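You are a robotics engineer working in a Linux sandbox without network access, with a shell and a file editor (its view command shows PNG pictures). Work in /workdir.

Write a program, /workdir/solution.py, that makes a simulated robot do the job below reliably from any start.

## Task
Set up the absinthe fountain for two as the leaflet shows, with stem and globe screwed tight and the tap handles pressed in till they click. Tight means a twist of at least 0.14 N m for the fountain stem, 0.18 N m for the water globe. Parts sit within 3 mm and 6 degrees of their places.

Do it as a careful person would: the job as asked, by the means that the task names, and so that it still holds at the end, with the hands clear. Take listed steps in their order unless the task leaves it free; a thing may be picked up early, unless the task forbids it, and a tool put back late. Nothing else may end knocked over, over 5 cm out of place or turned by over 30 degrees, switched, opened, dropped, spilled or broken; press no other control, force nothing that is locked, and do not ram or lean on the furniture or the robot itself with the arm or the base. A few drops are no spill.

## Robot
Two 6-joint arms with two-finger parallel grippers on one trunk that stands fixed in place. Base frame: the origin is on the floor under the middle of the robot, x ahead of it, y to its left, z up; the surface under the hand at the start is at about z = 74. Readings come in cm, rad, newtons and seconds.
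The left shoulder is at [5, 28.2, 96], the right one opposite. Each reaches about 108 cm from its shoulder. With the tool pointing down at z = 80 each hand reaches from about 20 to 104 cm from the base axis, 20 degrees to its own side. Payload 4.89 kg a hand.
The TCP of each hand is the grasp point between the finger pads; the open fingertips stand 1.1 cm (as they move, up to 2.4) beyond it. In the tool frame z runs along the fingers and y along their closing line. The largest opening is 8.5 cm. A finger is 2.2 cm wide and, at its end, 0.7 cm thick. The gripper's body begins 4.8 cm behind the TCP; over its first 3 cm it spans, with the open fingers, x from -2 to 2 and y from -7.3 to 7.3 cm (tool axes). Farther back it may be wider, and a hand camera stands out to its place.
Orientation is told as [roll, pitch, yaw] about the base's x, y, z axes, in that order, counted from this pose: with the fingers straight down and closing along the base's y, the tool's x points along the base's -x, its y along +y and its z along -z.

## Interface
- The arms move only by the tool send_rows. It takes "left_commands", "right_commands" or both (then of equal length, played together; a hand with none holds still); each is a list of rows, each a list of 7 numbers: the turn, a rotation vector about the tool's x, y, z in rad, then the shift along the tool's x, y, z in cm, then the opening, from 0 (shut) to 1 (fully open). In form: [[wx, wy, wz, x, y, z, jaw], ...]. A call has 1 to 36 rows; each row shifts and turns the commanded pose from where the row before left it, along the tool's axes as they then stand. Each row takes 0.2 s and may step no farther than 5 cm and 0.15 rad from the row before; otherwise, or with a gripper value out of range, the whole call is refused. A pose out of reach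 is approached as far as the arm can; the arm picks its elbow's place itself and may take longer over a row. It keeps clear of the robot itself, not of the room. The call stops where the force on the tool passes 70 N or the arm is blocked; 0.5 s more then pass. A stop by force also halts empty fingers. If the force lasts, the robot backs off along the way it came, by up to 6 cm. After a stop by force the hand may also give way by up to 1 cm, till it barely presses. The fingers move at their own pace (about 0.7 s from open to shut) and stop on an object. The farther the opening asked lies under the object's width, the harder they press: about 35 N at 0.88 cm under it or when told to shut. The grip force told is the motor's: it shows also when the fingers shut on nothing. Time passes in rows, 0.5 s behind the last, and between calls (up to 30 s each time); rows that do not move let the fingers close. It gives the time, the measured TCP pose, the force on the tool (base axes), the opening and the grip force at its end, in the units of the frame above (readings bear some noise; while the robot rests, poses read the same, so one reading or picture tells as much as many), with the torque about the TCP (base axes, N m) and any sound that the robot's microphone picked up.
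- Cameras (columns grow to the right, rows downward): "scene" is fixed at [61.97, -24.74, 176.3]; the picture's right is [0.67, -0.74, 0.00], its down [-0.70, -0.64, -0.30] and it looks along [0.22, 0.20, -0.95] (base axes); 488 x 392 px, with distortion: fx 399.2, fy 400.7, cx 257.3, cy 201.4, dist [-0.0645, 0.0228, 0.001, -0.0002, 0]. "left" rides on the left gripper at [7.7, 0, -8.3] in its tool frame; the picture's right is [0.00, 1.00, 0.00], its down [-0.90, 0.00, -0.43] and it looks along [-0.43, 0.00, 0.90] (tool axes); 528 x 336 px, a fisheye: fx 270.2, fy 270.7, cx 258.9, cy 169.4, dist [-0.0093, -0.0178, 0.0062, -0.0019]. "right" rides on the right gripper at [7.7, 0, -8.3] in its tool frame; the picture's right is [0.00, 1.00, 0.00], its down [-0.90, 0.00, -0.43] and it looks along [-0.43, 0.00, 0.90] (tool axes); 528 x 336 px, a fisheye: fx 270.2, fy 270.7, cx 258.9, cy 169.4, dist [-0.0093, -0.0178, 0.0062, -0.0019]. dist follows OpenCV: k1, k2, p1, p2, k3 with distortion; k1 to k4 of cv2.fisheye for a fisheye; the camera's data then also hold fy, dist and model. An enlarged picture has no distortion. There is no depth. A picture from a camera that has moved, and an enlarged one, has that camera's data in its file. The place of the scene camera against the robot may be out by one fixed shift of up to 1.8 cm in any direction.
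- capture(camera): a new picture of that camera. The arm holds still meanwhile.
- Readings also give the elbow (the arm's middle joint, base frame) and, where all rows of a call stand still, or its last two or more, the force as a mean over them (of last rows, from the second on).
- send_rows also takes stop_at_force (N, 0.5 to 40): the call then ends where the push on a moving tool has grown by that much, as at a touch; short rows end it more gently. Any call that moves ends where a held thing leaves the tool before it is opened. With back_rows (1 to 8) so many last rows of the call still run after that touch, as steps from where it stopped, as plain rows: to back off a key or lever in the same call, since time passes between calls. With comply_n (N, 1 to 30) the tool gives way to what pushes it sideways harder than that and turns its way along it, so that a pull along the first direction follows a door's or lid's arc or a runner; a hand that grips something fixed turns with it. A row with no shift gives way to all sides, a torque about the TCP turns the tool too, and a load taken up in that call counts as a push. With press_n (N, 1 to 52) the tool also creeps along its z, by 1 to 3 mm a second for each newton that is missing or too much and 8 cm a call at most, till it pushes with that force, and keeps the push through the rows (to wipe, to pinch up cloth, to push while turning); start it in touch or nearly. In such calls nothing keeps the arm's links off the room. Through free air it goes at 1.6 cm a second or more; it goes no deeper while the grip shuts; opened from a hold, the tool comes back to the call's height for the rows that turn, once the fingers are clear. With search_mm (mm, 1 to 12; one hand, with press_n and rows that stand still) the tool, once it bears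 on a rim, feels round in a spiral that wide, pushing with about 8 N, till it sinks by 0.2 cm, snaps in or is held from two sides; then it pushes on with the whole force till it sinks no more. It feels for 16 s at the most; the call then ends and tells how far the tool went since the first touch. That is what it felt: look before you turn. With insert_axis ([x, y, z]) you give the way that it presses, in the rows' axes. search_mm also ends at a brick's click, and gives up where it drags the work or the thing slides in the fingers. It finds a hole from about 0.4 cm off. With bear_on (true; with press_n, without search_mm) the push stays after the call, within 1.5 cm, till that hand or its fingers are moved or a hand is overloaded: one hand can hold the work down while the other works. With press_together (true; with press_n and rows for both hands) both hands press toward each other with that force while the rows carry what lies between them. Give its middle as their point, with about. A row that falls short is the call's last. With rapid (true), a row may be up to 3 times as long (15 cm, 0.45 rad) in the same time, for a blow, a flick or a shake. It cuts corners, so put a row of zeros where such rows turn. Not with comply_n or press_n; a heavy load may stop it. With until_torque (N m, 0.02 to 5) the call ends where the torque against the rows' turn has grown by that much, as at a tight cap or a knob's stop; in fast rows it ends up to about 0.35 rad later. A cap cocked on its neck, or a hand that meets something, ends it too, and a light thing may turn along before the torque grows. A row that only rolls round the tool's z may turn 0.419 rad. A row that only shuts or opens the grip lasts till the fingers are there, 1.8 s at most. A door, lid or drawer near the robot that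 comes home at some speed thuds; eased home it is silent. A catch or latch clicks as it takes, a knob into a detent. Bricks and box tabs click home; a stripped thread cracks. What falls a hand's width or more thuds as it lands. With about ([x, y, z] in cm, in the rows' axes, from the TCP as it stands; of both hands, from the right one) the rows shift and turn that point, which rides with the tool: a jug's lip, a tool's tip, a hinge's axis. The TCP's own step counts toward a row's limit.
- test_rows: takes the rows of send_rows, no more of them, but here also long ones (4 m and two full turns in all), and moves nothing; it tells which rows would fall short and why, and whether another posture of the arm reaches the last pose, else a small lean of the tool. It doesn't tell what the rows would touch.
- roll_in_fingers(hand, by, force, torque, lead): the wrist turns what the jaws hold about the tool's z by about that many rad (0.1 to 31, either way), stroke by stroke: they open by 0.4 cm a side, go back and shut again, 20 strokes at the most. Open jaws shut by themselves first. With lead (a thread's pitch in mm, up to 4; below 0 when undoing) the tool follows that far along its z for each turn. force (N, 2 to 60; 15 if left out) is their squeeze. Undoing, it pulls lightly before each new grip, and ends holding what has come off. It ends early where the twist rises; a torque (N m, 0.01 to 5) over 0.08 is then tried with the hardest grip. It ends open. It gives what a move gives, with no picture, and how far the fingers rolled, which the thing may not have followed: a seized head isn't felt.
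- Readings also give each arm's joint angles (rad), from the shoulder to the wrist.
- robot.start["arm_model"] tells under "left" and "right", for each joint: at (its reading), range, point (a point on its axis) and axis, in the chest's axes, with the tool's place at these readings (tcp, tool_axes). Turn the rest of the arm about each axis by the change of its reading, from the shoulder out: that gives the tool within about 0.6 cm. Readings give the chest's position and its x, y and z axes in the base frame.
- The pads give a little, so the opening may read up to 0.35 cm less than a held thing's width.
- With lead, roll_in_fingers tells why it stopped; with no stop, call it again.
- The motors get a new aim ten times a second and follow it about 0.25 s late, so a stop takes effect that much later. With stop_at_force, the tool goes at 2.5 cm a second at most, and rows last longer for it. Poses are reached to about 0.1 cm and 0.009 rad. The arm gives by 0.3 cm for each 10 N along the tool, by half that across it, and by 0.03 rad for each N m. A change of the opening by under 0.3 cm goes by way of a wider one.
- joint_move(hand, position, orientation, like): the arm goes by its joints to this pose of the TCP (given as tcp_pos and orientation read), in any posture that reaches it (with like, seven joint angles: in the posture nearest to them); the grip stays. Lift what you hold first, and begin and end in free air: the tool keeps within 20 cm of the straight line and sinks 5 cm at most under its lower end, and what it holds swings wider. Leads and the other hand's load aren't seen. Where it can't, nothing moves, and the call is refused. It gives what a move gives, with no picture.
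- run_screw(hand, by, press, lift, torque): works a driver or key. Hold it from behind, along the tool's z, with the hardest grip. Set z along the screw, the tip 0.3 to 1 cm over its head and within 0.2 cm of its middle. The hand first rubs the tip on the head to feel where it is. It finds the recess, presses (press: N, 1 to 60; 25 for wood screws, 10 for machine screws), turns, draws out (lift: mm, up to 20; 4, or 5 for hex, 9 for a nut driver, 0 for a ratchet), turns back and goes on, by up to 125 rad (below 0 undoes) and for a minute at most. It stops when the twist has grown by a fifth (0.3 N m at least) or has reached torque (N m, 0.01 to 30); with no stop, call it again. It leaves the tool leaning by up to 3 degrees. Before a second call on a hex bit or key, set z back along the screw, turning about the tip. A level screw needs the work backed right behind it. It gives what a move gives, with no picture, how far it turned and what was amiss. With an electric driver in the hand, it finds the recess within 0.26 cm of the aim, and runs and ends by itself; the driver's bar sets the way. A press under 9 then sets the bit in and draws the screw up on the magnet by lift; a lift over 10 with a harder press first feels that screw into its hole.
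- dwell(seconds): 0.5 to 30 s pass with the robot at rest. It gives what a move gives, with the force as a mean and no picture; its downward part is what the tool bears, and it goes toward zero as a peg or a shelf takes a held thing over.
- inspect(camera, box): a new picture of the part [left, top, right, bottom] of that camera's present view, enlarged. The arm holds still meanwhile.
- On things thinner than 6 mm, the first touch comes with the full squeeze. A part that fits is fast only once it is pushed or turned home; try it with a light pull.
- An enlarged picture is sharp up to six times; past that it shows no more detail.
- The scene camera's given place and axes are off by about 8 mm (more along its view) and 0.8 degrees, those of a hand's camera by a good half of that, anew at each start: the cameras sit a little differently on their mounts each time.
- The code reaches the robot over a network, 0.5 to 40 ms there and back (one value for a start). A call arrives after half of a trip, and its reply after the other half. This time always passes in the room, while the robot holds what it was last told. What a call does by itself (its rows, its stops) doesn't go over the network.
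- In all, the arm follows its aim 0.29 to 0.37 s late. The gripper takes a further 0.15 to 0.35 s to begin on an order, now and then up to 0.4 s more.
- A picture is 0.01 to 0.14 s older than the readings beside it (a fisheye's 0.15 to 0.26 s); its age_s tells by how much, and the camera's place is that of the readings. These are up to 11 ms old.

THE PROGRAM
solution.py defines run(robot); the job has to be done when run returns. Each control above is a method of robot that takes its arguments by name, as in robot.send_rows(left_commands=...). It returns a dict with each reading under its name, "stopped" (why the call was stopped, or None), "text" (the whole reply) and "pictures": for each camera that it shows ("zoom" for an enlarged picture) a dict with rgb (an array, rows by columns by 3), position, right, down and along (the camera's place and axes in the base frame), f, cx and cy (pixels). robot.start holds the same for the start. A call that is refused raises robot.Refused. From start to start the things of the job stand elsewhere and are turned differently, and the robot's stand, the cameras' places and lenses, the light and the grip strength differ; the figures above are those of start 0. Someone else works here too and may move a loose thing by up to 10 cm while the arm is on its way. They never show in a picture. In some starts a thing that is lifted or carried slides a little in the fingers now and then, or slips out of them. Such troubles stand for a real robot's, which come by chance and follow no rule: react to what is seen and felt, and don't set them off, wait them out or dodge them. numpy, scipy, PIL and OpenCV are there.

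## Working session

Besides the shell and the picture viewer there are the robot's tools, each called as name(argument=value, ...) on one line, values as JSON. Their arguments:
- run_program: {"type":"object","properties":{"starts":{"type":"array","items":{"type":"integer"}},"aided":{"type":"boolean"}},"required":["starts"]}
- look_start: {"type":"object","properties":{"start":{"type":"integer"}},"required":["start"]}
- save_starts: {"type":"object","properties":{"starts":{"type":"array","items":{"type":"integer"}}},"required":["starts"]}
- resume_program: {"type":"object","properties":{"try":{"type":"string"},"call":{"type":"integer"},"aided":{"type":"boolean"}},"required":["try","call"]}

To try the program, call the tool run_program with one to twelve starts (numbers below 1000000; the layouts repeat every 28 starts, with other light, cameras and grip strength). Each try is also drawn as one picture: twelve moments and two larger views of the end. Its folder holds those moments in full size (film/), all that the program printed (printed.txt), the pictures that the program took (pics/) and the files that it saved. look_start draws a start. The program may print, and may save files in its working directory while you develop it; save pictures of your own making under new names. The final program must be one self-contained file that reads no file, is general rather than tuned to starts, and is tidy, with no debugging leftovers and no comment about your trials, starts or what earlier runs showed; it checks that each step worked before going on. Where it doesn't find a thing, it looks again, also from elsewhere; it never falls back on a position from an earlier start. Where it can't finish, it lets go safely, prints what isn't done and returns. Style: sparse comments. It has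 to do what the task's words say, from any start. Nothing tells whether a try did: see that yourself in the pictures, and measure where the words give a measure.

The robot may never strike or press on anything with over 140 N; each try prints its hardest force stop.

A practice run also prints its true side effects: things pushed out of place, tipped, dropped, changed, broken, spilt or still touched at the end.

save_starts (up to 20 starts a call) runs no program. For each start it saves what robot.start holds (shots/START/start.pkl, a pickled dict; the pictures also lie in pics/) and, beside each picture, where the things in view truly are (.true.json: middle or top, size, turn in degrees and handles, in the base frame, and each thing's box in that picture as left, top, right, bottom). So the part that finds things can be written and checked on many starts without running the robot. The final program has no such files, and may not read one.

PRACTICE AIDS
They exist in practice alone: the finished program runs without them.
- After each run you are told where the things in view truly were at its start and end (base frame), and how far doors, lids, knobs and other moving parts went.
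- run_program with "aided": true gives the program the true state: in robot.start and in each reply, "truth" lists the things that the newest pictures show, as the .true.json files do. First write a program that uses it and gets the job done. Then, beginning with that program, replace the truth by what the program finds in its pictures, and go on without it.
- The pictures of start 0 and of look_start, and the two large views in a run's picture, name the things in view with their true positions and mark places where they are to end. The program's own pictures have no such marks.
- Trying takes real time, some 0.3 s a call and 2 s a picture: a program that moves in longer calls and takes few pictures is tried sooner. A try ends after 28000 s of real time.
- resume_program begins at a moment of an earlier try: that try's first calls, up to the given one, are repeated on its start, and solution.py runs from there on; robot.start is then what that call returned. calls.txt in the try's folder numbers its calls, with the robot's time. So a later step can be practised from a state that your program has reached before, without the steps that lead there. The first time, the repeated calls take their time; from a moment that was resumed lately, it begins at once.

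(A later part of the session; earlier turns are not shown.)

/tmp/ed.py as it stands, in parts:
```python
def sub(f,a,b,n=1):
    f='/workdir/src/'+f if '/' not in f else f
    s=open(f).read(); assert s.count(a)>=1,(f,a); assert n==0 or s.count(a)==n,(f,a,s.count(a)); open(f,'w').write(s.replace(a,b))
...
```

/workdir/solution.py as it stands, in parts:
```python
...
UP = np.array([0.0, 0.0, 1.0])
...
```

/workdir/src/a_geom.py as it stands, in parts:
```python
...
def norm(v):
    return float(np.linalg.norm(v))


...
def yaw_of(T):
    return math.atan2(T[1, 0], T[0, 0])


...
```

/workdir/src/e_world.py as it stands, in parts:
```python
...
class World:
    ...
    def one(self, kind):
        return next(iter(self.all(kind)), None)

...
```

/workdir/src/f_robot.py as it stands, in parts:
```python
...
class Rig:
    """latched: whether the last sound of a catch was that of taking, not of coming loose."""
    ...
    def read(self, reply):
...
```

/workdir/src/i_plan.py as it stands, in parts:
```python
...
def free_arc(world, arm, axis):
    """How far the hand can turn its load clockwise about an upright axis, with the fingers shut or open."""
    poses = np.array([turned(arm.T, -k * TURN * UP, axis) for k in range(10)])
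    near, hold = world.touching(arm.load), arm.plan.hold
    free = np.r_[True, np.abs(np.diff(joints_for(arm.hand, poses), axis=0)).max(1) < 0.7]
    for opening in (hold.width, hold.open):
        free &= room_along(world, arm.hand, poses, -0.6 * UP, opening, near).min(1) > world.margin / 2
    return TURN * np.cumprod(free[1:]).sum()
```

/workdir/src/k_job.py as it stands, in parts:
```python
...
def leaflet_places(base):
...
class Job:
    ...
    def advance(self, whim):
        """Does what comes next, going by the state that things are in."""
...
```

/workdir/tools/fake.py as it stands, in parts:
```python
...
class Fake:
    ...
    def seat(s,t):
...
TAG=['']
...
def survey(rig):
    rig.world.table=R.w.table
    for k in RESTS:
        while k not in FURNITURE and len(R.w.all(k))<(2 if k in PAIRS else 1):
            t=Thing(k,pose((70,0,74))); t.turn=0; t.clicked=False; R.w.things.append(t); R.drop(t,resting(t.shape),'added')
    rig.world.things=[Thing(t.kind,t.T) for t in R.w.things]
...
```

```bash
cd /workdir; cat src/g_vision.py
```

```text
# ---------------------------------------------------------------- finding things and measuring their poses

def find_table(views):
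    origin, side = vec(-30, -120), 240
    grid = np.dstack([*(np.indices((side, side)) + origin[:, None, None]), np.full((side, side), TABLE_Z)])
    blue, seen = np.zeros((2, side, side))
    for view in views:
        at, shows = view.pixels(view.project(grid))
        shows &= (grid - view.T[:3, 3]) @ view.T[:3, 2] > 5
        seen += shows
        blue += shows & view.layer(table_blue).ravel()[at]
    votes = np.where(blue > 0.3 * seen, 1, -0.3 * (seen > 0)).astype(np.float32)
    best = -np.inf, None
    for yaw in np.radians(np.arange(-130, 50)):
        R, c = rot_z(yaw)[:2, :2], vec(side, side) / 2
        M = np.c_[R[::-1, ::-1], c - R[::-1, ::-1] @ c]
        upright = cv2.warpAffine(votes, M, (side, side), flags=cv2.INTER_LINEAR | cv2.WARP_INVERSE_MAP)
        score = cv2.GaussianBlur(cv2.blur(upright, tuple(int(n) + 1 for n in TABLE_SIZE[::-1])), (0, 0), 1)
        if score.max() > best[0]:
            p = R @ (np.unravel_index(score.argmax(), score.shape) - c) + c + origin
            best = score.max(), pose((*p, TABLE_Z), rot_z(yaw))
    return best[1] if best[0] > 0.35 else None


def resting(shape, tilt=(0, 0, 0), z=TABLE_Z):
    """The shape tilted and set down at height z, with its middle over the origin."""
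    R = rot(tilt)
    return pose((*-(R @ shape.middle)[:2], z - (shape.skin @ R[2]).min()), R)


def sketch(shape, key):
    if key not in shape.sketches:
        azimuth, rise = key % 24 * math.pi / 12, (key // 24 - 5.5) * math.pi / 12
        P, D = shape.edges(shape.middle + 45 * (math.cos(rise) * heading(azimuth) + math.sin(rise) * UP))
        P, D = (P, D) if len(P) else (shape.middle[None], UP[None])
        pick = np.linspace(0, len(P) - 1, 56).astype(int)
        shape.sketches[key] = np.stack([P[pick], P[pick] + 0.1 * D[pick]]).reshape(-1, 3).astype(np.float32)
    return shape.sketches[key]


def edge_score(views, shape, R, p, slop):
    """How well the pictures' edges agree with the shape at each of many poses."""
    total, count = np.zeros(len(p)), np.full(len(p), 30.0)
    for view in views:
        eye = np.einsum("nji,nj->ni", R, view.T[:3, 3] - p) - shape.middle
        rise = np.clip(np.arcsin(unit(eye)[:, 2]) * 12 / math.pi + 6, 0, 11).astype(int)
        keys, which = np.unique(np.round(np.arctan2(eye[:, 1], eye[:, 0]) * 12 / math.pi).astype(int) % 24 + 24 * rise,
                                return_inverse=True)
        sketches = np.array([sketch(shape, k) for k in keys])
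        maps = view.layer(edge_maps, int(np.clip(round(slop * view.scale(p.mean(0))), 1, 12)))
        for k in range(0, len(p), 1500):
            part, C = slice(k, k + 1500), view.T[:3, :3]
            Q = sketches[which[part]] @ (R[part].transpose(0, 2, 1) @ C) + ((p[part] - view.T[:3, 3]) @ C)[:, None]
            uv, ahead = np.split(view.lens(Q), 2, 1)
            at, shows = view.pixels(uv)
            across = np.round(np.arctan2((uv - ahead)[..., 0], (ahead - uv)[..., 1]) * 8 / math.pi).astype(int) % 8
            total[part] += (maps[at, across] * shows).sum(1)
            count[part] += shows.sum(1)
    return total / count / 70


def covered(views, P, slop):
    """Whether hardly any picture shows bare table through the points."""
    through, seen = np.zeros((2, len(P)), int)
    for view in views:
        at, shows = view.pixels(view.project(P))
        through += shows & view.layer(bare_table, 1 + int(slop * view.scale(P.mean(0))))[at]
        seen += shows
    return through <= 0.15 * seen


def well_seen(world, views, P):
    """Whether some picture shows the points steeply enough and with the table behind them."""
    seen = np.zeros(len(P), bool)
    for view in views:
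        eye = view.T[:3, 3]
        behind = eye + (P - eye) * (eye[2] - TABLE_Z) / np.maximum(eye[2] - P[:, 2:], 0.1)
        seen |= view.pixels(view.project(P))[1] & (world.from_rim(behind) > 1.5) & (unit(eye - P)[:, 2] > 0.55)
    return seen


def candidates(world, views, kind, rest, cells, step, count, yaws=None):
    """The likeliest poses of a shape that rests over one of the cells, with their scores."""
    shape = SHAPES[kind]
    skin = apply(rest, shape.skin)
    upright = abs(rest[2, 2]) > 0.999
    reach = np.hypot(skin[:, 0], skin[:, 1]).max()
    if yaws is None:
        span = 2 * math.pi / (max(shape.turns, 1) if upright else 1)
        yaws = [0.0] if upright and not shape.turns else np.arange(0, span, min(1.2 * step / reach, 0.4))
    outer = skin[spread(skin, 12)]
    probes, slop = (apply(rest, shape.core), 0.8 + step / 2) if shape.core else (outer, 0.4 * step)
    anchors = cells + UP * min(apply(rest, shape.middle)[2], skin[:, 2].min() + 2.5)
    cells = cells[covered(views, anchors, 1.5 if shape.core else step) & well_seen(world, views, anchors)]
    turns = np.array([rot_z(a) for a in yaws])
    cell, turn = (a.ravel() for a in np.indices((len(cells), len(yaws))))
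    misses = np.zeros(len(cell))
    for k, point in enumerate(probes):
        if len(cell):
            misses = misses + ~covered(views, cells[cell] + (turns @ point)[turn], slop)
            keep = misses <= 0.15 * k + 0.5
            cell, turn, misses = cell[keep], turn[keep], misses[keep]
    for point in [*outer, apply(rest, shape.middle)]:
        if len(cell):
            P = cells[cell] + (turns @ point)[turn]
            keep = world.distance(P, np.full(len(P), 0.1), floor=False) > -0.1 - step / 2
            keep &= world.from_rim(P) > (-0.4 if world.one("base") else -3)
            cell, turn = cell[keep], turn[keep]
    if not len(cell):
        return []
    p, R = cells[cell], turns[turn]
    origin, R = p + R @ rest[:3, 3], R @ rest[:3, :3]
    score = edge_score(views, shape, R, origin, 0.6 * step)
    found = []
    while len(found) < count and score.max() > 0.1:
        k = score.argmax()
        found.append((score[k], pose(origin[k], R[k])))
        alike = np.einsum("nij,ij->n", R, R[k]) > (1 if shape.turns < 2 and len(yaws) > 1 else -9)
        score[(np.linalg.norm(p - p[k], axis=1) < 0.4 * reach + 2 * step) & alike] = 0
    return found


def spread(P, count):
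    """The numbers of some points that lie far apart."""
    chosen, far = [], np.linalg.norm(P - P.mean(0), axis=1)
    for _ in range(count):
        chosen.append(far.argmax())
        gap = np.linalg.norm(P - P[chosen[-1]], axis=1)
        far = np.minimum(far, gap) if len(chosen) > 1 else gap
    return chosen


def table_cells(world, step, centre=None, reach=0.0):
    """A grid over the part of the table that is not behind the leaflet."""
    P = apply(world.table, np.mgrid[-35:35:step, -53:53:step, 0:1].reshape(3, -1).T) * [1, 1, 0]
    keep = world.from_rim(P) > 0.5
    if centre is not None:
        keep &= np.linalg.norm(P[:, :2] - centre[:2], axis=1) < reach
    for leaflet in world.all("leaflet"):
        Q = apply(inv(leaflet.T), P)
        keep &= (Q[:, 1] < -0.5) | (np.abs(Q[:, 0]) > 22 + 0.15 * Q[:, 1])
    return P[keep]


def outline(world, view, thing):
    """The thing's edge points that this picture shows, in the thing's frame."""
    eye = view.T[:3, 3]
    step = max(0.5 * thing.shape.step, 3 / view.scale(thing.middle()))
    P, D = thing.shape.edges(apply(inv(thing.T), eye), step)
    W = apply(thing.T, P)
    shows = view.pixels(view.project(W), np.linalg.norm(W - eye, axis=1))[1] & ((W - eye) @ view.T[:3, 2] > 1)
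    P, D, W = P[shows], D[shows], W[shows]
    way = unit(eye - thing.middle())
    for blocker in world.things:
        ahead = (blocker.middle() - thing.middle()) @ way
        aside = norm(blocker.middle() - thing.middle() - max(ahead, 0) * way)
        if blocker is not thing and aside < blocker.shape.radius + thing.shape.radius and len(W):
            ways = np.arange(max(0.25, ahead - blocker.shape.radius - thing.shape.radius),
                             ahead + blocker.shape.radius + thing.shape.radius, 0.25 + 0.03 * blocker.shape.radius)
            probes = (W[:, None] + unit(eye - W)[:, None] * ways[:, None]).reshape(-1, 3)
            shows = (blocker.distance(probes, 0.05).reshape(len(W), -1) > 0).all(1)
            P, D, W = P[shows], D[shows], W[shows]
    return P, D


def match_edges(view, P, D, width):
    """For edge points: the way to the picture's edge in cm, how sure that is, and its gradient by the point."""
    Q = (P - view.T[:3, 3]) @ view.T[:3, :3]
    uv = view.lens(Q)
    J = np.stack([view.lens(Q + 0.01 * e) - uv for e in np.eye(3)], -1) / 0.01
    t = np.einsum("nij,nj->ni", J, D @ view.T[:3, :3])
    scale = view.scale(P.mean(0))
    facing = np.linalg.norm(t, axis=1) > 0.15 * scale
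    t = unit(t + 1e-9)
    n = t[:, ::-1] * [1, -1]
    sigma = max(width * scale, 1.0)
    blur = 0.8 * 2 ** int(np.clip(math.log2(sigma / 2.2), 0, 3))
    half = math.ceil(2.5 * sigma / blur) + 2
    offsets, sides = np.arange(-half, half + 1) * blur, vec(-2, 0, 2) * blur
    at = uv[:, None, None] + t[:, None, None] * sides[:, None, None] + n[:, None, None] * offsets[:, None]
    at = at.reshape(len(P), -1, 2).astype(np.float32)
    L = cv2.remap(view.layer(smooth, blur), at, None, cv2.INTER_LINEAR, borderMode=cv2.BORDER_REPLICATE)
    L = L.reshape(len(P), 3, -1, 3) / LEVELS
    across = np.linalg.norm((L[:, :, 2:] - L[:, :, :-2]).mean(1), axis=-1) / 3.46
    lengthwise = np.linalg.norm(L[:, 2, 1:-1] - L[:, 0, 1:-1], axis=-1) / 6.93
    a, b, c = across[:, :-2], across[:, 1:-1], across[:, 2:]
    d = offsets[2:-2] + blur * 0.5 * (a - c) / np.minimum(a - 2 * b + c, -1e-6)
    clear = np.maximum(b - 1.5 * lengthwise[:, 1:-1] - 0.006, 0) * ((b >= a) & (b >= c))
    clear = clear / (clear + 0.025)
    k = np.arange(len(P)), (clear * np.exp(-0.5 * np.minimum((d / sigma) ** 2, 50))).argmax(1)
    sure = clear[k] * facing * view.pixels(uv, np.linalg.norm(Q, axis=1))[1]
    return np.where(sure > 0, d[k], 0) / scale, sure, np.einsum("ni,nij->nj", n, J) / scale, Q, sigma / scale


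def narrowing(widest, finest=0.035):
    return [*np.geomspace(widest, finest, 2 + int(2.2 * math.log(widest / finest))), finest]


def edge_terms(view, thing, edges, width):
    """Weighted misses of a thing's edges, with their gradients by the camera's and the thing's small moves."""
    P = apply(thing.T, edges[0])
    miss, sure, g, Q, width = match_edges(view, P, edges[1] @ thing.T[:3, :3].T, width)
    noise = math.hypot(0.6 * width, 0.0015 * norm(thing.middle() - view.T[:3, 3]))
    weight = np.sqrt(sure / (1 + (miss / (1.2 * width)) ** 2) * min(1, 30 / len(P)))[:, None] / noise
    support = (sure * np.exp(-0.5 * (miss / (1.5 * width)) ** 2)).sum()
    return weight[:, 0] * miss, -weight * np.c_[g, np.cross(Q, g)], weight * (g @ view.T[:3, :3].T), P, support


def fit(world, views, thing, freedom, widest, frame=None):
    """Moves the thing onto its edges. freedom: how far it may shift and turn along and about the frame's axes.
    Returns the share of its edges that the pictures bear out."""
    frame = pose(thing.middle()) if frame is None else frame
    start, x, share = thing.T, np.zeros(6), 0.0
    for k, width in enumerate(narrowing(widest)):
        if k in (0, 3):
            seen = [(view, edges) for view in views for edges in [outline(world, view, thing)] if len(edges[0]) > 5]
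        A = np.diag(1 / np.square(freedom))
        b, support, count = -A @ x, 0.0, 10
        for view, edges in seen:
            miss, _, g, P, borne = edge_terms(view, thing, edges, width)
            J = np.c_[g @ frame[:3, :3], np.cross(P - frame[:3, 3], g) @ frame[:3, :3]]
            A, b, support, count = A + J.T @ J, b + J.T @ miss, support + borne, count + len(P)
        x, share = x + np.linalg.solve(A, b), support / count
        thing.T = frame @ pose(x[:3], rot(x[3:])) @ inv(frame) @ start
    return share


def measure(world, views, thing, freedom, frame=None, widest=0.3, swings=()):
    """Like fit, but where the match is poor it also starts from poses round the expected one.
    swings: turns about the frame's y to start from as well."""
    frame = pose(thing.middle()) if frame is None else frame
    strides = np.where(freedom > [0.25] * 3 + [0.1] * 3, [2 * widest] * 3 + [0.2] * 3, 0)
    if thing.shape.turns == 0 and tilt_of(inv(frame) @ thing.T) < 0.2:
        strides[5] = 0
    axes = np.diag(strides)[strides > 0]
    diagonals = [a + sign * b for a, b in itertools.combinations(axes[:2], 2) for sign in (1, -1)]
    swings = np.outer(swings, np.eye(6)[4])
    start, best = thing.T, (-1.0, 0.0, thing.T)
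    for x in [np.zeros(6), *[sign * x for x in [*axes, *diagonals, *swings] for sign in (1, -1)]]:
        thing.T = frame @ pose(x[:3], rot(x[3:])) @ inv(frame) @ start
        share = fit(world, views, thing, freedom, widest, frame)
        best = max(best, (share - 0.02 * x.any(), share, thing.T), key=lambda result: result[0])
        if share > PLAIN:
            break
    thing.T = best[2] if best[1] > FAINT else start
    return best[1]


FAINT, CLEAR, PLAIN = 0.23, 0.31, 0.5
FLAT = vec(3, 3, 0.02, 0.002, 0.002, 0.5)


def calibrate(world, views, things, widest):
    """Fits the hand cameras' mounts, the scene camera's pose and the things' places to each other."""
    cameras = sorted({view.camera for view in views})
    spans = [vec(1.5, 1.5, 1.5, 0.02, 0.02, 0.02) if c == "scene" else vec(0.6, 0.6, 0.8, 0.012, 0.012, 0.012)
             for c in cameras]
    freedom = np.concatenate(spans + [FLAT] * len(things))
    x, starts = np.zeros(len(freedom)), [thing.T for thing in things]
    for k, view in enumerate(next(v for v in views if v.camera == c) for c in cameras):
        D = inv(view.told) @ view.T if view.tool is None else inv(MOUNT) @ world.arms[view.camera].mount
        x[6 * k:6 * k + 6] = *D[:3, 3], *rotvec(D[:3, :3])
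    for k, width in enumerate(np.repeat(narrowing(widest), 2)):
        if k in (0, 6):
            seen = [(view, j, edges) for view in views for j, thing in enumerate(things)
                    for edges in [outline(world, view, thing)] if len(edges[0]) > 5]
        A = np.diag(1 / freedom ** 2)
        b = -A @ x
        for view, j, edges in seen:
            miss, by_camera, g, P, _ = edge_terms(view, things[j], edges, width)
            J = np.c_[by_camera, g, np.cross(P - things[j].T[:3, 3], g)]
            columns = np.r_[6 * cameras.index(view.camera) + np.arange(6), 6 * (len(cameras) + j) + np.arange(6)]
            A[np.ix_(columns, columns)] += J.T @ J
            b[columns] += J.T @ miss
        x = x + np.linalg.solve(A, b)
        moves = [pose(part[:3], rot(part[3:])) for part in x.reshape(-1, 6)]
        for view in views:
            D = moves[cameras.index(view.camera)]
            if view.tool is None:
                view.T = view.told @ D
            else:
                world.arms[view.camera].mount = MOUNT @ D
                view.T = view.tool @ MOUNT @ D
        for thing, T, D in zip(things, starts, moves[len(cameras):]):
            thing.T = pose(T[:3, 3] + D[:3, 3], D[:3, :3] @ T[:3, :3])
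```

```bash
cd /workdir; cat src/h_survey.py; cat tools/fake.py
```

```text
# ---------------------------------------------------------------- looking round

RAISED = TABLE_Z + 1.2
STANDS, ON_STAND = (0, 0, TABLE_Z), (0, 0, RAISED)
# The grid step for a search; the tilts about x and y and heights at which a thing is laid out; those it may fall into.
RESTS = {
    "board": (1, [STANDS], []),
    "drying block": (0.7, [STANDS], []),
    "basket": (0.5, [STANDS], [(82, 0, TABLE_Z)]),
    "lid": (0.5, [STANDS], [(127, 0, TABLE_Z)]),
    "stem": (0.5, [ON_STAND, STANDS], [(90, 0, TABLE_Z)]),
    "glass": (0.5, [STANDS], [(88, 0, TABLE_Z)]),
    "spoon": (0.6, [ON_STAND], [STANDS]),
    "spoon rest": (0.7, [STANDS], []),
    "bar": (0.5, [STANDS], [(90, 0, TABLE_Z)]),
    "globe": (1, [STANDS, ON_STAND, (54, 0, TABLE_Z), (71, 0, TABLE_Z)], []),
    "sugar": (0.4, [STANDS], []),
    "handle": (0.4, [STANDS], [(106, 0, TABLE_Z), (0, 68, TABLE_Z)]),
}
PAIRS = ("glass", "spoon", "sugar", "handle")
FURNITURE = ("board", "drying block", "spoon rest")
LYING = vec(3, 3, 0.1, 0.03, 0.03, 0.5)


def home(hand):
    return pose((41, 23.5 * side_of(hand), 124), tool_axes(-0.42 * side_of(hand), 0.45))


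def go_home(rig, hands=HANDS):
    away = [hand for hand in hands if norm(rig.arms[hand].T[:3, 3] - home(hand)[:3, 3]) > 1]
    away.sort(key=lambda hand: rig.arms[hand].T[0, 3])
    for hand in [hand for hand in away if not rig.reach(hand, home(hand), rig.world)]:
        rig.travel(hand, home(hand))
    for arm in (rig.arms[hand] for hand in hands):
        if arm.opening < FULL_OPENING:
            rig.jaws(arm.hand, FULL_OPENING)


def vantage(rig, world, hand, target, ranges, dip, eyes=(), skip=()):
    """Takes a hand to where its camera looks down at a point by about dip, and from another side than the eyes."""
    poses, q = world.viewpoints(hand, target, ranges, skip, range(-8, 90, 12))
    sight = target - (poses @ MOUNT)[:, :3, 3]
    far = np.linalg.norm(sight, axis=1)
    cost = far / 30 + 2 * np.abs(sight[:, 2] / far + math.sin(dip)) + 0.3 * np.abs(q - rig.arms[hand].joints()).max(1)
    if len(eyes) and len(poses):
        cost -= 2.5 * np.linalg.norm(np.cross(unit(sight)[:, None], unit(target - eyes)), axis=-1).min(1)
    return any(rig.reach(hand, poses[k], world.but(arms_apart=1.5)) for k in np.argsort(cost)[:12:3])


def freedom_of(thing):
    return LYING if thing.lies() else FLAT


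def on_floors(world, cells):
    """The cells, each raised to the plate or board that it lies over."""
    for floor in world.all("base") + world.all("board"):
        plate = floor.shape.solids[0]
        over = polygon_distance(apply(inv(floor.T), cells), plate.corners) < 0
        cells = cells + np.outer(over, plate.z1 * UP)
    return cells


def find(world, views, kind, step, rests, count, centre=None, reach=0.0, yaws=None):
    """Likely things of a kind with how well they match, the best first."""
    shape, cells, rough = SHAPES[kind], table_cells(world, step, centre, reach), []
    views = [view.without([t for t in world.things if t.kind not in ("base", "board")]) for view in views]
    for x, y, z in rests:
        spots = on_floors(world, cells) if centre is not None and z == TABLE_Z else cells
        rough += candidates(world, views, kind, resting(shape, (rad(x), rad(y), 0), z), spots, step, count, yaws)
    found = []
    for score, T in sorted(rough, key=lambda c: -c[0])[:count + len(rests) - 1]:
        thing = Thing(kind, T)
        found.append((0.65 * fit(world, views, thing, freedom_of(thing), 0.6 * step) + 0.35 * score, thing))
    return sorted(found, key=lambda f: -f[0])


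def sweep(rig, x, y):
    """Both hands go to mirrored places high over the table and take a picture."""
    rig.follow({hand: between(arm.aim, pose((x, y * side_of(hand), 111), TOOL_DOWN), 3.5, 0.1)
                for hand, arm in rig.arms.items()}, still=3)
    return [rig.capture(hand) for hand in HANDS]


def lay_out(rig, views):
    """Finds the table, the leaflet and the base."""
    world = rig.world
    world.things, world.table = [], find_table(views + [rig.capture("scene")])
    if world.table is None:
        return False
    yaws = yaw_of(world.table) + np.radians(np.arange(-125, -54, 5))
    for kind, step, turns in (("leaflet", 2, yaws), ("base", 1.2, None)):
        world.things += [thing for score, thing in find(world, views, kind, step, [STANDS], 2, yaws=turns)[:1]
                         if score > FAINT]
    return len(world.things) == 2


def calibrate_on_base(rig, views):
    """Both cameras look at the base from several sides. Returns their wide pictures."""
    world, base = rig.world.but(floor=TABLE_Z + 20), rig.world.one("base")
    calibrate(world, views, [base], 0.8)
    wide, close = [], []
    for hand in HANDS:
        poses, q = world.viewpoints(hand, base.middle(), (30, 35, 40), [base], rolls=(-50, 0, 50))
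        order = np.argsort(np.abs(q - rig.arms[hand].joints()).max(1))
        order = order[np.abs(q[order, 5]) < 2]
        poses, q = poses[order], q[order]
        if not len(poses):
            raise Trouble(f"the {hand} hand cannot get near the base")
        for n, k in enumerate(sorted(spread(poses[:, :3, :3].reshape(-1, 9), 4), key=lambda k: q[k, 5])):
            if rig.reach(hand, poses[k], world):
                close.append(rig.zoom(hand, base.skin()))
                if n in (0, 3):
                    wide.append(rig.capture(hand))
        if not rig.reach(hand, home(hand), world):
            raise Trouble(f"there is no free way for the {hand} arm")
    for view in views:
        view.layers.clear()
    calibrate(world, views + wide + close, [base], 0.6)
    return wide


def list_parts(world, views):
    table = Thing("table", world.table)
    if fit(world, views, table, FLAT, 2.0) > FAINT:
        world.table = table.T
    for kind, (step, rests, _) in RESTS.items():
        wanted, doubtful = 2 if kind in PAIRS else 1, []
        for score, thing in find(world, views, kind, step, rests, wanted + 2):
            alone = all(twin.distance(thing.skin(), 0.3).min() > 0.25 for twin in world.all(kind))
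            if alone and score < CLEAR:
                doubtful.append(thing.middle())
            elif alone and len(world.all(kind)) < wanted:
                world.things.append(thing)
        if kind not in FURNITURE:
            world.missing += [(kind, hint) for hint in [*doubtful, None, None][:wanted - len(world.all(kind))]]


def survey(rig):
    world = rig.world
    rig.follow({hand: between(arm.aim, pose((*arm.T[:2, 3], 111), TOOL_DOWN), 3, 0.1)
                for hand, arm in rig.arms.items()}, still=0)
    views = sweep(rig, 64, 15) + sweep(rig, 84, 24) + sweep(rig, 44, 22)
    if not lay_out(rig, views):
        views += sweep(rig, 54, 30) + sweep(rig, 74, 14) + sweep(rig, 44, 26)
        if not lay_out(rig, views):
            raise Trouble("the table with the base and the leaflet was not found")
    list_parts(world, views + calibrate_on_base(rig, views))


def search(rig, kind, last):
    """Looks for a thing round where it was last seen, then all over the table."""
    step, rests, fallen = RESTS[kind]
    world = rig.world.but(floor=TABLE_Z + SHAPES[kind].box[1, 2] + 1.5)
    areas = list(apply(world.table, [(x, y, 0) for x in (-17, 17) for y in (0, 32, -32)]))
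    if last is not None:
        areas = [vec(*last[:2], TABLE_Z), *sorted(areas, key=lambda area: norm(area - last))]
    for centre in areas:
        views, hands = [], sorted(HANDS, key=lambda hand: norm(arm_foot(hand) - centre))
        for hand in hands:
            for _ in range(2):
                if vantage(rig, world, hand, centre, (34, 42, 54), 1.2, np.array([view.T[:3, 3] for view in views])):
                    views.append(rig.capture(hand))
            rig.reach(hand, home(hand), world)
        for _, thing in find(world, views, kind, step, rests + fallen, 2, centre, 24)[:3] if views else ():
            if confirm(rig, world, hands, thing):
                rig.world.things.append(thing)
                return
    raise Trouble(f"the {kind} was not found")


def confirm(rig, world, hands, thing):
    for hand in hands:
        if vantage(rig, world, hand, thing.middle(), (24, 32, 42), 0.8):
            share = measure(world, [rig.zoom(hand, thing.skin())], thing, freedom_of(thing))
            rig.reach(hand, home(hand), world)
            return share > CLEAR
    return False


def carry_along(world, before):
    """The parts on the base have moved as it has."""
    base = world.one("base")
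    for thing in world.standing():
        if thing.placed:
            thing.T = base.T @ inv(before) @ thing.T


def check_base(rig, wide):
    """Follows the base where the work, or somebody else, has shifted it."""
    world, base = rig.world, rig.world.one("base")
    views, before, skin = [rig.zoom(hand, base.skin()) for hand in HANDS], base.T, base.skin()
    share = measure(world, views, base, FLAT, widest=0.5)
    if share < 1.5 * FAINT:
        others = world.but(things=[t for t in world.things if t is not base and not t.placed])
        for _, found in find(others, wide, "base", 1.2, [STANDS], 2, base.middle(), 14):
            better = fit(others, views, found, FLAT, 0.5)
            if better > share:
                share, base.T = better, found.T
    if np.abs(base.skin() - skin).max() < 0.2:
        base.T = before
    carry_along(world, before)


def is_gone(thing, views):
    """Whether the bare table shows through the place where the thing is taken to be."""
    core = thing.shape.core
    probes = apply(thing.T, core) if core else thing.skin()[spread(thing.skin(), 12)]
    return covered(views, probes, 0.8 if core else 0.3).mean() < 0.35
"""Offline check of the job's logic: kinematic robot, oracle vision. usage: fake.py [-v] [-d] starts..."""
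exec(open('/workdir/tools/pl1.py').read().split("if __name__")[0])
import traceback,os
WORLDS=pickle.load(open('/workdir/tools/worlds.pk','rb'))
def truth_world(n):
    w=World(); w.table=WORLDS[n][0]; w.things=[Thing(k,T) for k,T in WORLDS[n][1]]
    for h,a in w.arms.items(): a.T=a.aim=home(h)
    return w
VERB='-v' in sys.argv; DIST='-d' in sys.argv
class Fake:
    class Refused(Exception): pass
    def __init__(s,n):
        s.w=truth_world(n); s.start=pickle.load(open(f'/workdir/shots/{n}/start.pkl','rb')); s.rng=np.random.default_rng(n); s.t=0; s.calls=0; s.pics=0
        s.places=leaflet_places(s.w.one('base')); s.hold={h:None for h in HANDS}; s.cmd={h:home(h) for h in HANDS}; s.F={h:0 for h in HANDS}; s.tq={h:0 for h in HANDS}
        for t in s.w.things: t.turn=0; t.clicked=False; t.rest=t.T.copy()
        s.start={**s.start,**s.reply(None,'')}; s.hits=set(); s.slips=set()
    def reply(s,stopped,text):
        r=dict(stopped=stopped,text=text,time=s.t)
        for h,a in s.w.arms.items():
            r[h+'_tcp_pos']=a.T[:3,3].tolist(); r[h+'_orientation']=Rotation.from_matrix(a.T[:3,:3]@TOOL_DOWN.T).as_euler('xyz').tolist()
            r[h+'_ft_force']=[0,0,s.F[h]]; r[h+'_ft_torque']=[0,0,s.tq[h]]; r[h+'_gripper_width']=a.width
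        return r
    def seat(s,t):
        for p in s.places:
            if p.kind==t.kind and norm((t.middle()-apply(p.drawn(),t.shape.middle))[:2])<0.35:
                z=p.drawn()[2,3]
                if t.kind in TWIST: z+=max(0,0.5-LEAD*t.turn)
                if t.kind=='handle' and not t.clicked: z+=0.3
                return z-t.T[2,3],p
        if norm((t.middle()-apply(t.rest,t.shape.middle))[:2])<0.4: return t.rest[2,3]-t.T[2,3],None
        return TABLE_Z-t.skin()[:,2].min(),None
    def grab(s,h,jaw):
        a=s.w.arms[h]
        if s.hold[h] is not None:
            if jaw>a.width: t=s.hold[h]; t.T=shifted(t.T,s.seat(t)[0]*UP); s.hold[h]=a.load=None; a.width=jaw; s.F[h]=s.tq[h]=0; s.cmd[h]=a.T
            return
        if jaw<a.width-0.01:
            tip=fingertip(max(jaw,0.1)); G=np.mgrid[-1.1:1.1:9j,-a.width/2:a.width/2:0.04,tip-3.75:tip:31j].reshape(3,-1).T
            for t in s.w.things:
                if norm(t.middle()-a.T[:3,3])<t.shape.radius+4:
                    y=G[t.distance(apply(a.T,G),0.1)<0.02,1]
                    if len(y) and np.ptp(y)>jaw:
                        s.hold[h]=a.load=t; a.width=np.ptp(y); a.grip=shifted(inv(a.T)@t.T,vec(0,-(y.min()+y.max())/2,0)); return
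        a.width=jaw
    def send_rows(s,left_commands=None,right_commands=None,stop_at_force=None,until_torque=None):
        s.calls+=1; stopped=None; text=''; C={h:c for h,c in (('left',left_commands),('right',right_commands)) if c}
        n=len(next(iter(C.values()))); assert 1<=n<=36 and all(len(c)==n for c in C.values()); assert stop_at_force is None or .5<=stop_at_force<=40
        for k in range(n):
            s.t+=0.2
            for h,c in C.items():
                r=vec(*c[k]); a=s.w.arms[h]; assert np.isfinite(r).all() and 0<=r[6]<=1
                if norm(r[:3])>0.15 or norm(r[3:6])>5: print('  REFUSED',norm(r[:3]),norm(r[3:6])); raise s.Refused('row too long')
                before=s.cmd[h]; T=s.cmd[h]=before@pose(r[3:6],rot(r[:3])); t=s.hold[h]; q=joints_for(h,T)
                if joint_room(q)[0]<0: print('  OUT OF REACH',h,T[:3,3],q); s.cmd[h]=before; stopped='blocked'; break
                a.T=T
                if t is not None:
                    t.T=T@a.grip; deep,p=s.seat(t); s.F[h]=0
                    if p and t.kind in TWIST and deep>-0.3:
                        t.turn+=yaw_of(before@inv(T)); s.tq[h]=max(0,t.turn-0.5/LEAD)*0.65; deep=min(deep,0) if norm(r[:3])>0 else deep
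                        if until_torque and s.tq[h]>until_torque+0.05: stopped='torque'
                    if deep>0:
                        a.T=shifted(T,deep*UP); t.T=a.T@a.grip; s.F[h]=deep/0.025
                        if stop_at_force and s.F[h]>stop_at_force: stopped='force'; s.F[h]=0
                        if t.kind=='handle' and p and s.F[h]>3 and not t.clicked: t.clicked=True; text='heard: snap'
                    if DIST and t not in s.slips and not p and -deep>2 and s.rng.random()<0.02:
                        s.slips.add(t); s.hold[h]=a.load=None; a.width=r[6]*8.5; stopped='left the tool'
                        rests=RESTS[t.kind][2]+RESTS[t.kind][1][-1:]; tx,ty,z=rests[s.rng.integers(len(rests))]; z=74
                        s.drop(t,pose(R=rot_z(s.rng.uniform(0,6.3)))@resting(t.shape,(rad(tx),rad(ty),0),z),'slip')
                s.grab(h,r[6]*8.5)
                if norm(r[:6])>0:
                    B=gripper_balls(a.width); P=np.vstack([apply(a.T,B[:,:3]),arm_at(h,q)[1][0]]); rr=np.r_[B[:,3],ARM_RADII]
                    for u in s.w.things:
                        if u is not s.hold[h] and (h,u) not in s.hits and (d:=(u.distance(P,rr)-rr).min())<-0.05: s.hits.add((h,u)); print('  HIT',h,u.kind,round(d,2),'call',s.calls,TAG[0])
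                    if (P[:,2]-rr).min()<73.97: print('  HIT table',TAG[0])
            if stopped: break
        if stopped:
            for h in C: s.cmd[h]=s.w.arms[h].T
        s.t+=0.5+(0.7 if n==1 else 0)
        return s.reply(stopped,text)
    def drop(s,t,T0,why):
        for r in np.r_[np.full(30,10),np.full(100,30)]:
            c=t.middle()*[1,1,0]+s.rng.uniform(3,r)*heading(s.rng.uniform(0,6.3)); T=shifted(T0,c); P=apply(T,t.shape.skin)
            if s.w.from_rim(P).min()>2 and s.w.distance(P,np.full(len(P),3.),[u for u in s.w.things if u is not t],False).min()>2: t.T=t.rest=T; print('  *',why,t.kind,c[:2].round(),f'tilt {math.degrees(tilt_of(T)):.0f}'); return
    def capture(s,camera): s.pics+=1; return dict(pictures={camera:s.start['pictures'][camera].copy()})
    def inspect(s,camera,box): s.pics+=1; return dict(pictures={'zoom':s.start['pictures'][camera].copy()})
TAG=['']
def fit(world,views,thing,freedom,widest,frame=None):
    c=[u for u in R.w.things if u.kind==thing.kind]; u=min(c,key=lambda u:norm(u.middle()-thing.middle()))
    if norm(u.middle()-thing.middle())>0.7 or abs(tilt_of(u.T)-tilt_of(thing.T))>0.3: return 0.1
    thing.T=aligned(u.T,thing.T,u.shape); return 0.55
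def find(world,views,kind,step,rests,count,centre=None,reach=0.,yaws=None):
    return [(0.5,Thing(kind,u.T)) for u in R.w.all(kind) if norm((u.middle()-centre)[:2])<reach and all(norm(u.middle()-t.middle())>1 for t in world.all(kind))]
def is_gone(thing,views): return min(norm(u.middle()-thing.middle()) for u in R.w.all(thing.kind))>3
_arc=free_arc
def free_arc(*a):
    r=_arc(*a); LINE.append(f'a{math.degrees(r):.0f}'); return r
def survey(rig):
    rig.world.table=R.w.table
    for k in RESTS:
        while k not in FURNITURE and len(R.w.all(k))<(2 if k in PAIRS else 1):
            t=Thing(k,pose((70,0,74))); t.turn=0; t.clicked=False; R.w.things.append(t); R.drop(t,resting(t.shape),'added')
    rig.world.things=[Thing(t.kind,t.T) for t in R.w.things]
_take=take
def take(rig,p):
    G=inv(p.grip); k=p.thing.kind
    LINE.append(f"{k[:3]}:{p.hand[0].upper()}{math.degrees(math.acos(-G[2,2])):.0f}{'f' if G[2,0]>1e-3 else ''}"+(f'h{n}' if (n:=(HOLDS[k]+FALLEN_HOLDS.get(k,[])).index(p.hold)) else '')+('' if p.final else '>'))
    u=min(R.w.all(k),key=lambda u:norm(u.middle()-p.thing.middle()))
    if DIST and R.rng.random()<0.15 and not p.thing.placed: R.drop(u,shifted(resting(u.shape,rotvec(u.T[:3,:3])),0*UP),'moved')
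    return _take(rig,p)
def traced(name):
    f=globals()[name]
    def g(*a,**k):
        TAG[0]=name; t0=time.process_time(); r=f(*a,**k); CPU[name]+=time.process_time()-t0
        if VERB: print('   ',name,f'{R.t:.0f}s cpu {time.process_time()-t0:.1f}',r if name=='vantage' else '')
        if name=='vantage' and not r: LINE.append('(blind)')
        return r
    globals()[name]=g
for _n in ('take','put','set_down','screw','press','vantage','let_go','search','trapped_parts','plan_move','go_home'): traced(_n)
for n in [int(a) for a in sys.argv[1:] if a[0]!='-']:
    R=Fake(n); LINE=[]; CPU=collections.Counter(); t0=time.process_time(); print(f'== {n}',flush=True)
    try: run(R)
    except Exception: traceback.print_exc()
    off=[p.kind for p in R.places if min(norm(t.middle()-apply(p.drawn(),t.shape.middle)) for t in R.w.all(p.kind))>0.3]
    print(' ',' '.join(LINE)); print(f'  sim {R.t:.0f}s calls {R.calls} pics {R.pics} cpu {time.process_time()-t0:.0f}s',{k:round(v) for k,v in CPU.items() if v>5},'OFF' if off else 'OK',off or '',flush=True)
```

```bash
cd /workdir; export OMP_NUM_THREADS=1; cat /tmp/ed.py; python - <<'E'
exec(open('/tmp/ed.py').read())
sub('i_plan.py','-0.6 * UP, opening, near).min(1)','-0.6 * UP, opening, near, [arm.load]).min(1)')
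E
timeout 500 python tools/fake.py 0 4 6
```

```text
def sub(f,a,b,n=1):
    f='/workdir/src/'+f if '/' not in f else f
    s=open(f).read(); assert s.count(a)>=1,(f,a); assert n==0 or s.count(a)==n,(f,a,s.count(a)); open(f,'w').write(s.replace(a,b))
def cut(f,a,b,new):
    f='/workdir/src/'+f if '/' not in f else f
    s=open(f).read(); i=s.index(a); j=s.index(b,i) if b else len(s); open(f,'w').write(s[:i]+new+s[j:])
== 0
```

```bash
cd /workdir; export OMP_NUM_THREADS=1; ps aux --sort=-%cpu | head -5; timeout 120 python -u tools/fake.py -v 0 2>&1 | head -80
```

```text
USER       PID %CPU %MEM    VSZ   RSS TTY      STAT START   TIME COMMAND
root      6383  0.4  0.0      0     0 ?        I    00:00   0:02 [kdamond.0]
root         1  0.3  0.3  68492 14264 ?        S<Ll Dec21   1:24 /process_api --firecracker-init --addr 0.0.0.0:2024 --max-ws-buffer-size 32768 --block-local-connections --log-vsock-port 5002 --control-vsock-port 5001 --listen-vsock-port 2024 --tcp-readiness-only --auth-required
== 0
    go_home 0s cpu 0.0 
    plan_move 0s cpu 1.2 
    plan_move 0s cpu 0.7 
    plan_move 0s cpu 0.5 
    plan_move 0s cpu 0.8 
    plan_move 0s cpu 1.1 
    plan_move 0s cpu 2.1 
    plan_move 0s cpu 1.0 
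    plan_move 0s cpu 2.4 
    plan_move 0s cpu 0.4 
    plan_move 0s cpu 1.2 
    plan_move 0s cpu 1.3 
    plan_move 0s cpu 2.8 
    trapped_parts 0s cpu 15.7 
    plan_move 0s cpu 2.0 
    take 10s cpu 0.2 
    vantage 21s cpu 0.2 True
    put 29s cpu 0.5 
    go_home 34s cpu 0.1 
    screw 205s cpu 2.4 
    let_go 210s cpu 0.1 
    go_home 216s cpu 0.1 
    vantage 220s cpu 0.2 True
    vantage 225s cpu 0.2 True
At the stem: the stem is no longer at its place
    go_home 233s cpu 0.2 
    vantage 236s cpu 0.1 True
    vantage 239s cpu 0.1 True
    vantage 247s cpu 0.2 True
    vantage 250s cpu 0.2 True
    vantage 257s cpu 0.2 True
    search 261s cpu 1.1 
    plan_move 261s cpu 1.3 
    plan_move 261s cpu 0.7 
    plan_move 261s cpu 0.5 
    plan_move 261s cpu 0.8 
    plan_move 261s cpu 1.2 
    plan_move 261s cpu 1.9 
    plan_move 261s cpu 1.0 
    plan_move 261s cpu 2.1 
    plan_move 261s cpu 0.5 
    plan_move 261s cpu 1.3 
    plan_move 261s cpu 1.3 
    plan_move 261s cpu 2.9 
    trapped_parts 261s cpu 15.6 
    plan_move 261s cpu 1.5 
    take 272s cpu 0.2 
    vantage 283s cpu 0.2 True
    put 290s cpu 0.5 
    go_home 294s cpu 0.1 
    screw 299s cpu 0.1 
    let_go 305s cpu 0.1 
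    go_home 310s cpu 0.1 
    vantage 314s cpu 0.2 True
    vantage 319s cpu 0.2 True
    go_home 327s cpu 0.2 
    go_home 327s cpu 0.0 
    plan_move 327s cpu 1.3 
    take 338s cpu 0.2 
    vantage 353s cpu 0.2 True
    put 365s cpu 0.9 
    let_go 370s cpu 0.1 
    go_home 379s cpu 0.2 
    plan_move 379s cpu 0.7 
    take 391s cpu 0.2 
    vantage 403s cpu 0.2 True
    put 411s cpu 0.7 
    press 414s cpu 0.0 
    let_go 418s cpu 0.1 
    go_home 427s cpu 0.2 
    plan_move 427s cpu 0.5 
    take 438s cpu 0.2 
    vantage 449s cpu 0.2 True
    put 458s cpu 0.5 
    press 461s cpu 0.0 
    let_go 464s cpu 0.1 
    go_home 474s cpu 0.2 
    plan_move 474s cpu 0.8 
    take 485s cpu 0.3 
```

```bash
cd /workdir; export OMP_NUM_THREADS=1; cat > /tmp/f1.py <<'E'
import sys
sys.argv=['x']
exec(open('/workdir/tools/fake.py').read())
R=Fake(0); LINE=[]; CPU=collections.Counter()
job=Job(R); survey(job.rig); job.places=leaflet_places(job.world.one('base')); job.trapped={}
_f=Rig.follow
def follow(self,ways,still=2,**o):
    r=_f(self,ways,still,**o)
    if TAG[0]=='screw':
        h=next(iter(ways)); t=R.w.one('stem'); print(h,len(ways[h]),o,r,self.arms[h].T[:3,3].round(2),round(yaw_of(self.arms[h].T),2),'turn',round(t.turn,2),t.T[:3,3].round(2),R.F[h],R.tq[h],R.hold[h] is not None)
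    return r
Rig.follow=follow
job.advance(0)
print(LINE)
E
timeout 100 python /tmp/f1.py | (head -20; echo; tail -30)
```

```text
left 32 {'until_torque': 0.11} None [83.2  -1.22 92.66] 1.31 turn 2.36 [83.   -2.   78.45] 0 0.0 True
left 0 {} None [83.2  -1.22 92.66] 1.31 turn 2.36 [83.   -2.   78.45] 0 0 False
left 19 {} None [82.3  -2.41 92.66] -2.62 turn 2.36 [83.   -2.   78.45] 0 0 False
left 0 {} None [82.3  -2.41 92.66] -2.62 turn 2.36 [83.   -2.   78.45] 0 0 True
left 32 {'until_torque': 0.11} None [83.2  -1.22 92.61] 1.31 turn 4.71 [82.99 -2.   78.41] 5.684341886080801e-13 0.0 True
left 0 {} None [83.2  -1.22 92.61] 1.31 turn 4.71 [82.99 -2.   78.41] 0 0 False
left 19 {} None [82.3  -2.41 92.61] -2.62 turn 4.71 [82.99 -2.   78.41] 0 0 False
left 0 {} None [82.3  -2.41 92.61] -2.62 turn 4.71 [82.99 -2.   78.41] 0 0 True
left 32 {'until_torque': 0.11} None [83.2  -1.22 92.57] 1.31 turn 7.07 [83.   -1.99 78.36] 0 0.0 True
left 0 {} None [83.2  -1.22 92.57] 1.31 turn 7.07 [83.   -1.99 78.36] 0 0 False
left 19 {} None [82.3  -2.41 92.57] -2.62 turn 7.07 [83.   -1.99 78.36] 0 0 False
left 0 {} None [82.3  -2.41 92.57] -2.62 turn 7.07 [83.   -1.99 78.36] 0 0 True
left 32 {'until_torque': 0.11} None [83.2  -1.22 92.52] 1.31 turn 9.42 [83.   -2.   78.31] 1.1368683772161603e-12 0.0 True
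left 0 {} None [83.2  -1.22 92.52] 1.31 turn 9.42 [83.   -2.   78.31] 0 0 False
left 19 {} None [82.3  -2.41 92.52] -2.62 turn 9.42 [83.   -2.   78.31] 0 0 False
left 0 {} None [82.3  -2.41 92.52] -2.62 turn 9.42 [83.   -2.   78.31] 0 0 True
left 32 {'until_torque': 0.11} None [83.2  -1.22 92.47] 1.31 turn 11.78 [82.99 -1.99 78.27] 4.547473508864641e-12 0.0 True
left 0 {} None [83.2  -1.22 92.47] 1.31 turn 11.78 [82.99 -1.99 78.27] 0 0 False
left 19 {} None [82.3  -2.41 92.47] -2.62 turn 11.78 [82.99 -1.99 78.27] 0 0 False
left 0 {} None [82.3  -2.41 92.47] -2.62 turn 11.78 [82.99 -1.99 78.27] 0 0 True
```

```bash
cd /workdir; export OMP_NUM_THREADS=1; timeout 100 python /tmp/f1.py > /tmp/o.txt; wc -l /tmp/o.txt; sed -n 36,70p /tmp/o.txt; tail -8 /tmp/o.txt
```

```text
55 /tmp/o.txt
left 0 {} None [82.3  -2.41 92.29] -2.62 turn 21.21 [82.98 -1.99 78.08] 0 0 True
left 32 {'until_torque': 0.11} None [83.2  -1.22 92.24] 1.31 turn 23.56 [82.99 -1.99 78.03] 4.547473508864641e-12 0.0 True
left 0 {} None [83.2  -1.22 92.24] 1.31 turn 23.56 [82.99 -1.99 78.03] 0 0 False
left 19 {} None [82.3  -2.41 92.24] -2.62 turn 23.56 [82.99 -1.99 78.03] 0 0 False
left 0 {} None [82.3  -2.41 92.24] -2.62 turn 23.56 [82.99 -1.99 78.03] 0 0 True
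left 32 {'until_torque': 0.11} torque [82.78 -1.22 92.21] 1.83 turn 25.4 [82.98 -2.   78.01] 0 0.17156443487287537 True
left 1 {} None [82.83 -1.3  92.  ] 1.8 turn 25.43 [83.   -2.09 77.79] 0 0.19431443487287314 True
left 1 {} None [82.87 -1.38 91.78] 1.76 turn 25.47 [83.02 -2.17 77.57] 0 0.21706443487287094 True
left 1 {} None [82.91 -1.46 91.56] 1.73 turn 25.5 [83.02 -2.26 77.35] 0 0.23981443487286871 True
left 1 {} None [82.94 -1.54 91.34] 1.69 turn 25.54 [83.02 -2.35 77.13] 0 0.2625644348728665 True
left 1 {} None [82.96 -1.63 91.12] 1.66 turn 25.54 [83.02 -2.44 76.91] 0 0.2625644348728665 True
left 1 {} None [82.98 -1.72 90.9 ] 1.62 turn 25.54 [83.01 -2.52 76.69] 0 0.2625644348728665 True
left 1 {} None [82.99 -1.8  90.68] 1.59 turn 25.54 [82.99 -2.61 76.47] 0 0.2625644348728665 True
left 1 {} None [82.99 -1.89 90.46] 1.55 turn 25.54 [82.97 -2.7  76.25] 0 0.2625644348728665 True
left 1 {} None [82.99 -1.98 90.24] 1.52 turn 25.54 [82.94 -2.78 76.03] 0 0.2625644348728665 True
left 1 {} None [82.98 -2.06 90.02] 1.48 turn 25.54 [82.9  -2.87 75.81] 0 0.2625644348728665 True
left 1 {} None [82.97 -2.15 89.8 ] 1.45 turn 25.54 [82.86 -2.95 75.59] 0 0.2625644348728665 True
left 1 {} None [82.95 -2.23 89.58] 1.41 turn 25.54 [82.82 -3.03 75.37] 0 0.2625644348728665 True
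left 1 {} None [82.93 -2.32 89.36] 1.38 turn 25.54 [82.76 -3.11 75.15] 0 0.2625644348728665 True
['ste:L38', 'a135']
left 1 {} None [82.99 -1.8  90.68] 1.59 turn 25.54 [82.99 -2.61 76.47] 0 0.2625644348728665 True
left 1 {} None [82.99 -1.89 90.46] 1.55 turn 25.54 [82.97 -2.7  76.25] 0 0.2625644348728665 True
left 1 {} None [82.99 -1.98 90.24] 1.52 turn 25.54 [82.94 -2.78 76.03] 0 0.2625644348728665 True
left 1 {} None [82.98 -2.06 90.02] 1.48 turn 25.54 [82.9  -2.87 75.81] 0 0.2625644348728665 True
left 1 {} None [82.97 -2.15 89.8 ] 1.45 turn 25.54 [82.86 -2.95 75.59] 0 0.2625644348728665 True
left 1 {} None [82.95 -2.23 89.58] 1.41 turn 25.54 [82.82 -3.03 75.37] 0 0.2625644348728665 True
left 1 {} None [82.93 -2.32 89.36] 1.38 turn 25.54 [82.76 -3.11 75.15] 0 0.2625644348728665 True
['ste:L38', 'a135']
```

```bash
cd /workdir; export OMP_NUM_THREADS=1; python - <<'E'
exec(open('/tmp/ed.py').read())
sub('/workdir/tools/fake.py',"deep=min(deep,0) if norm(r[:3])>0 else deep","deep=s.seat(t)[0]")
E
timeout 100 python /tmp/f1.py > /tmp/o.txt; wc -l /tmp/o.txt; tail -14 /tmp/o.txt;  timeout 400 python -u tools/fake.py 0 4 6
```

```text
49 /tmp/o.txt
left 0 {} None [82.3  -2.41 92.29] -2.62 turn 21.21 [82.98 -1.99 78.08] 0 0 True
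left 32 {'until_torque': 0.11} None [83.2  -1.22 92.24] 1.31 turn 23.56 [82.99 -1.99 78.03] 4.547473508864641e-12 0.0 True
left 0 {} None [83.2  -1.22 92.24] 1.31 turn 23.56 [82.99 -1.99 78.03] 0 0 False
left 19 {} None [82.3  -2.41 92.24] -2.62 turn 23.56 [82.99 -1.99 78.03] 0 0 False
left 0 {} None [82.3  -2.41 92.24] -2.62 turn 23.56 [82.99 -1.99 78.03] 0 0 True
left 32 {'until_torque': 0.11} torque [82.78 -1.22 92.21] 1.83 turn 25.4 [82.98 -2.   78.01] 0 0.17156443487287537 True
left 1 {} None [82.83 -1.3  92.21] 1.8 turn 25.43 [83.   -2.09 78.  ] 8.514279479901461 0.19431443487287314 True
left 1 {} None [82.86 -1.3  92.21] 1.76 turn 25.47 [83.   -2.09 78.  ] 8.988716109169559 0.21706443487287094 True
left 1 {} None [82.88 -1.29 92.21] 1.73 turn 25.5 [83.   -2.09 78.  ] 8.999737861204267 0.23981443487286871 True
left 1 {} None [82.9  -1.29 92.21] 1.69 turn 25.54 [82.99 -2.09 78.  ] 8.99999391019037 0.2625644348728665 True
left 1 {} None [82.93 -1.29 92.21] 1.66 turn 25.57 [82.99 -2.09 78.  ] 8.999999858526166 0.2853144348728643 True
left 1 {} None [82.95 -1.28 92.21] 1.62 turn 25.61 [82.99 -2.09 78.  ] 8.999999996713655 0.30806443487286206 True
left 1 {} None [82.98 -1.28 92.21] 1.59 turn 25.64 [82.98 -2.09 78.  ] 8.999999999923602 0.33081443487285983 True
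['ste:L38', 'a135']
== 0
The fountain is set up.
  ste:L38 a135 bar:L38 han:R22 han:L22 glo:L78 a90 bas:L46 lid:R22 gla:R46 gla:L46 spo:R38 spo:R38 sug:R38 sug:R54f
  sim 997s calls 335 pics 183 cpu 46s {'plan_move': 25, 'trapped_parts': 13, 'put': 10} OK 
== 4
The fountain is set up.
  sug:R12f> sug:R22f> ste:R38 a135 bar:L38 han:L38 han:L22 glo:R38 a135 bas:R22 lid:L30 gla:L62 gla:L46 spo:L46 spo:L38 sug:L54f sug:L46
  sim 1031s calls 338 pics 197 cpu 57s {'plan_move': 27, 'trapped_parts': 12, 'put': 11, 'screw': 6} OK 
== 6
The fountain is set up.
  sug:R12> ste:L54 a120 bar:R38 han:L38h1 han:L38h1 glo:L54 a90 bas:L46 lid:L46 gla:L46 gla:R46 spo:L38h1 spo:L38h1 sug:L46 sug:R46
  sim 1044s calls 354 pics 190 cpu 50s {'plan_move': 26, 'trapped_parts': 12, 'put': 8, 'screw': 6} OK 
```

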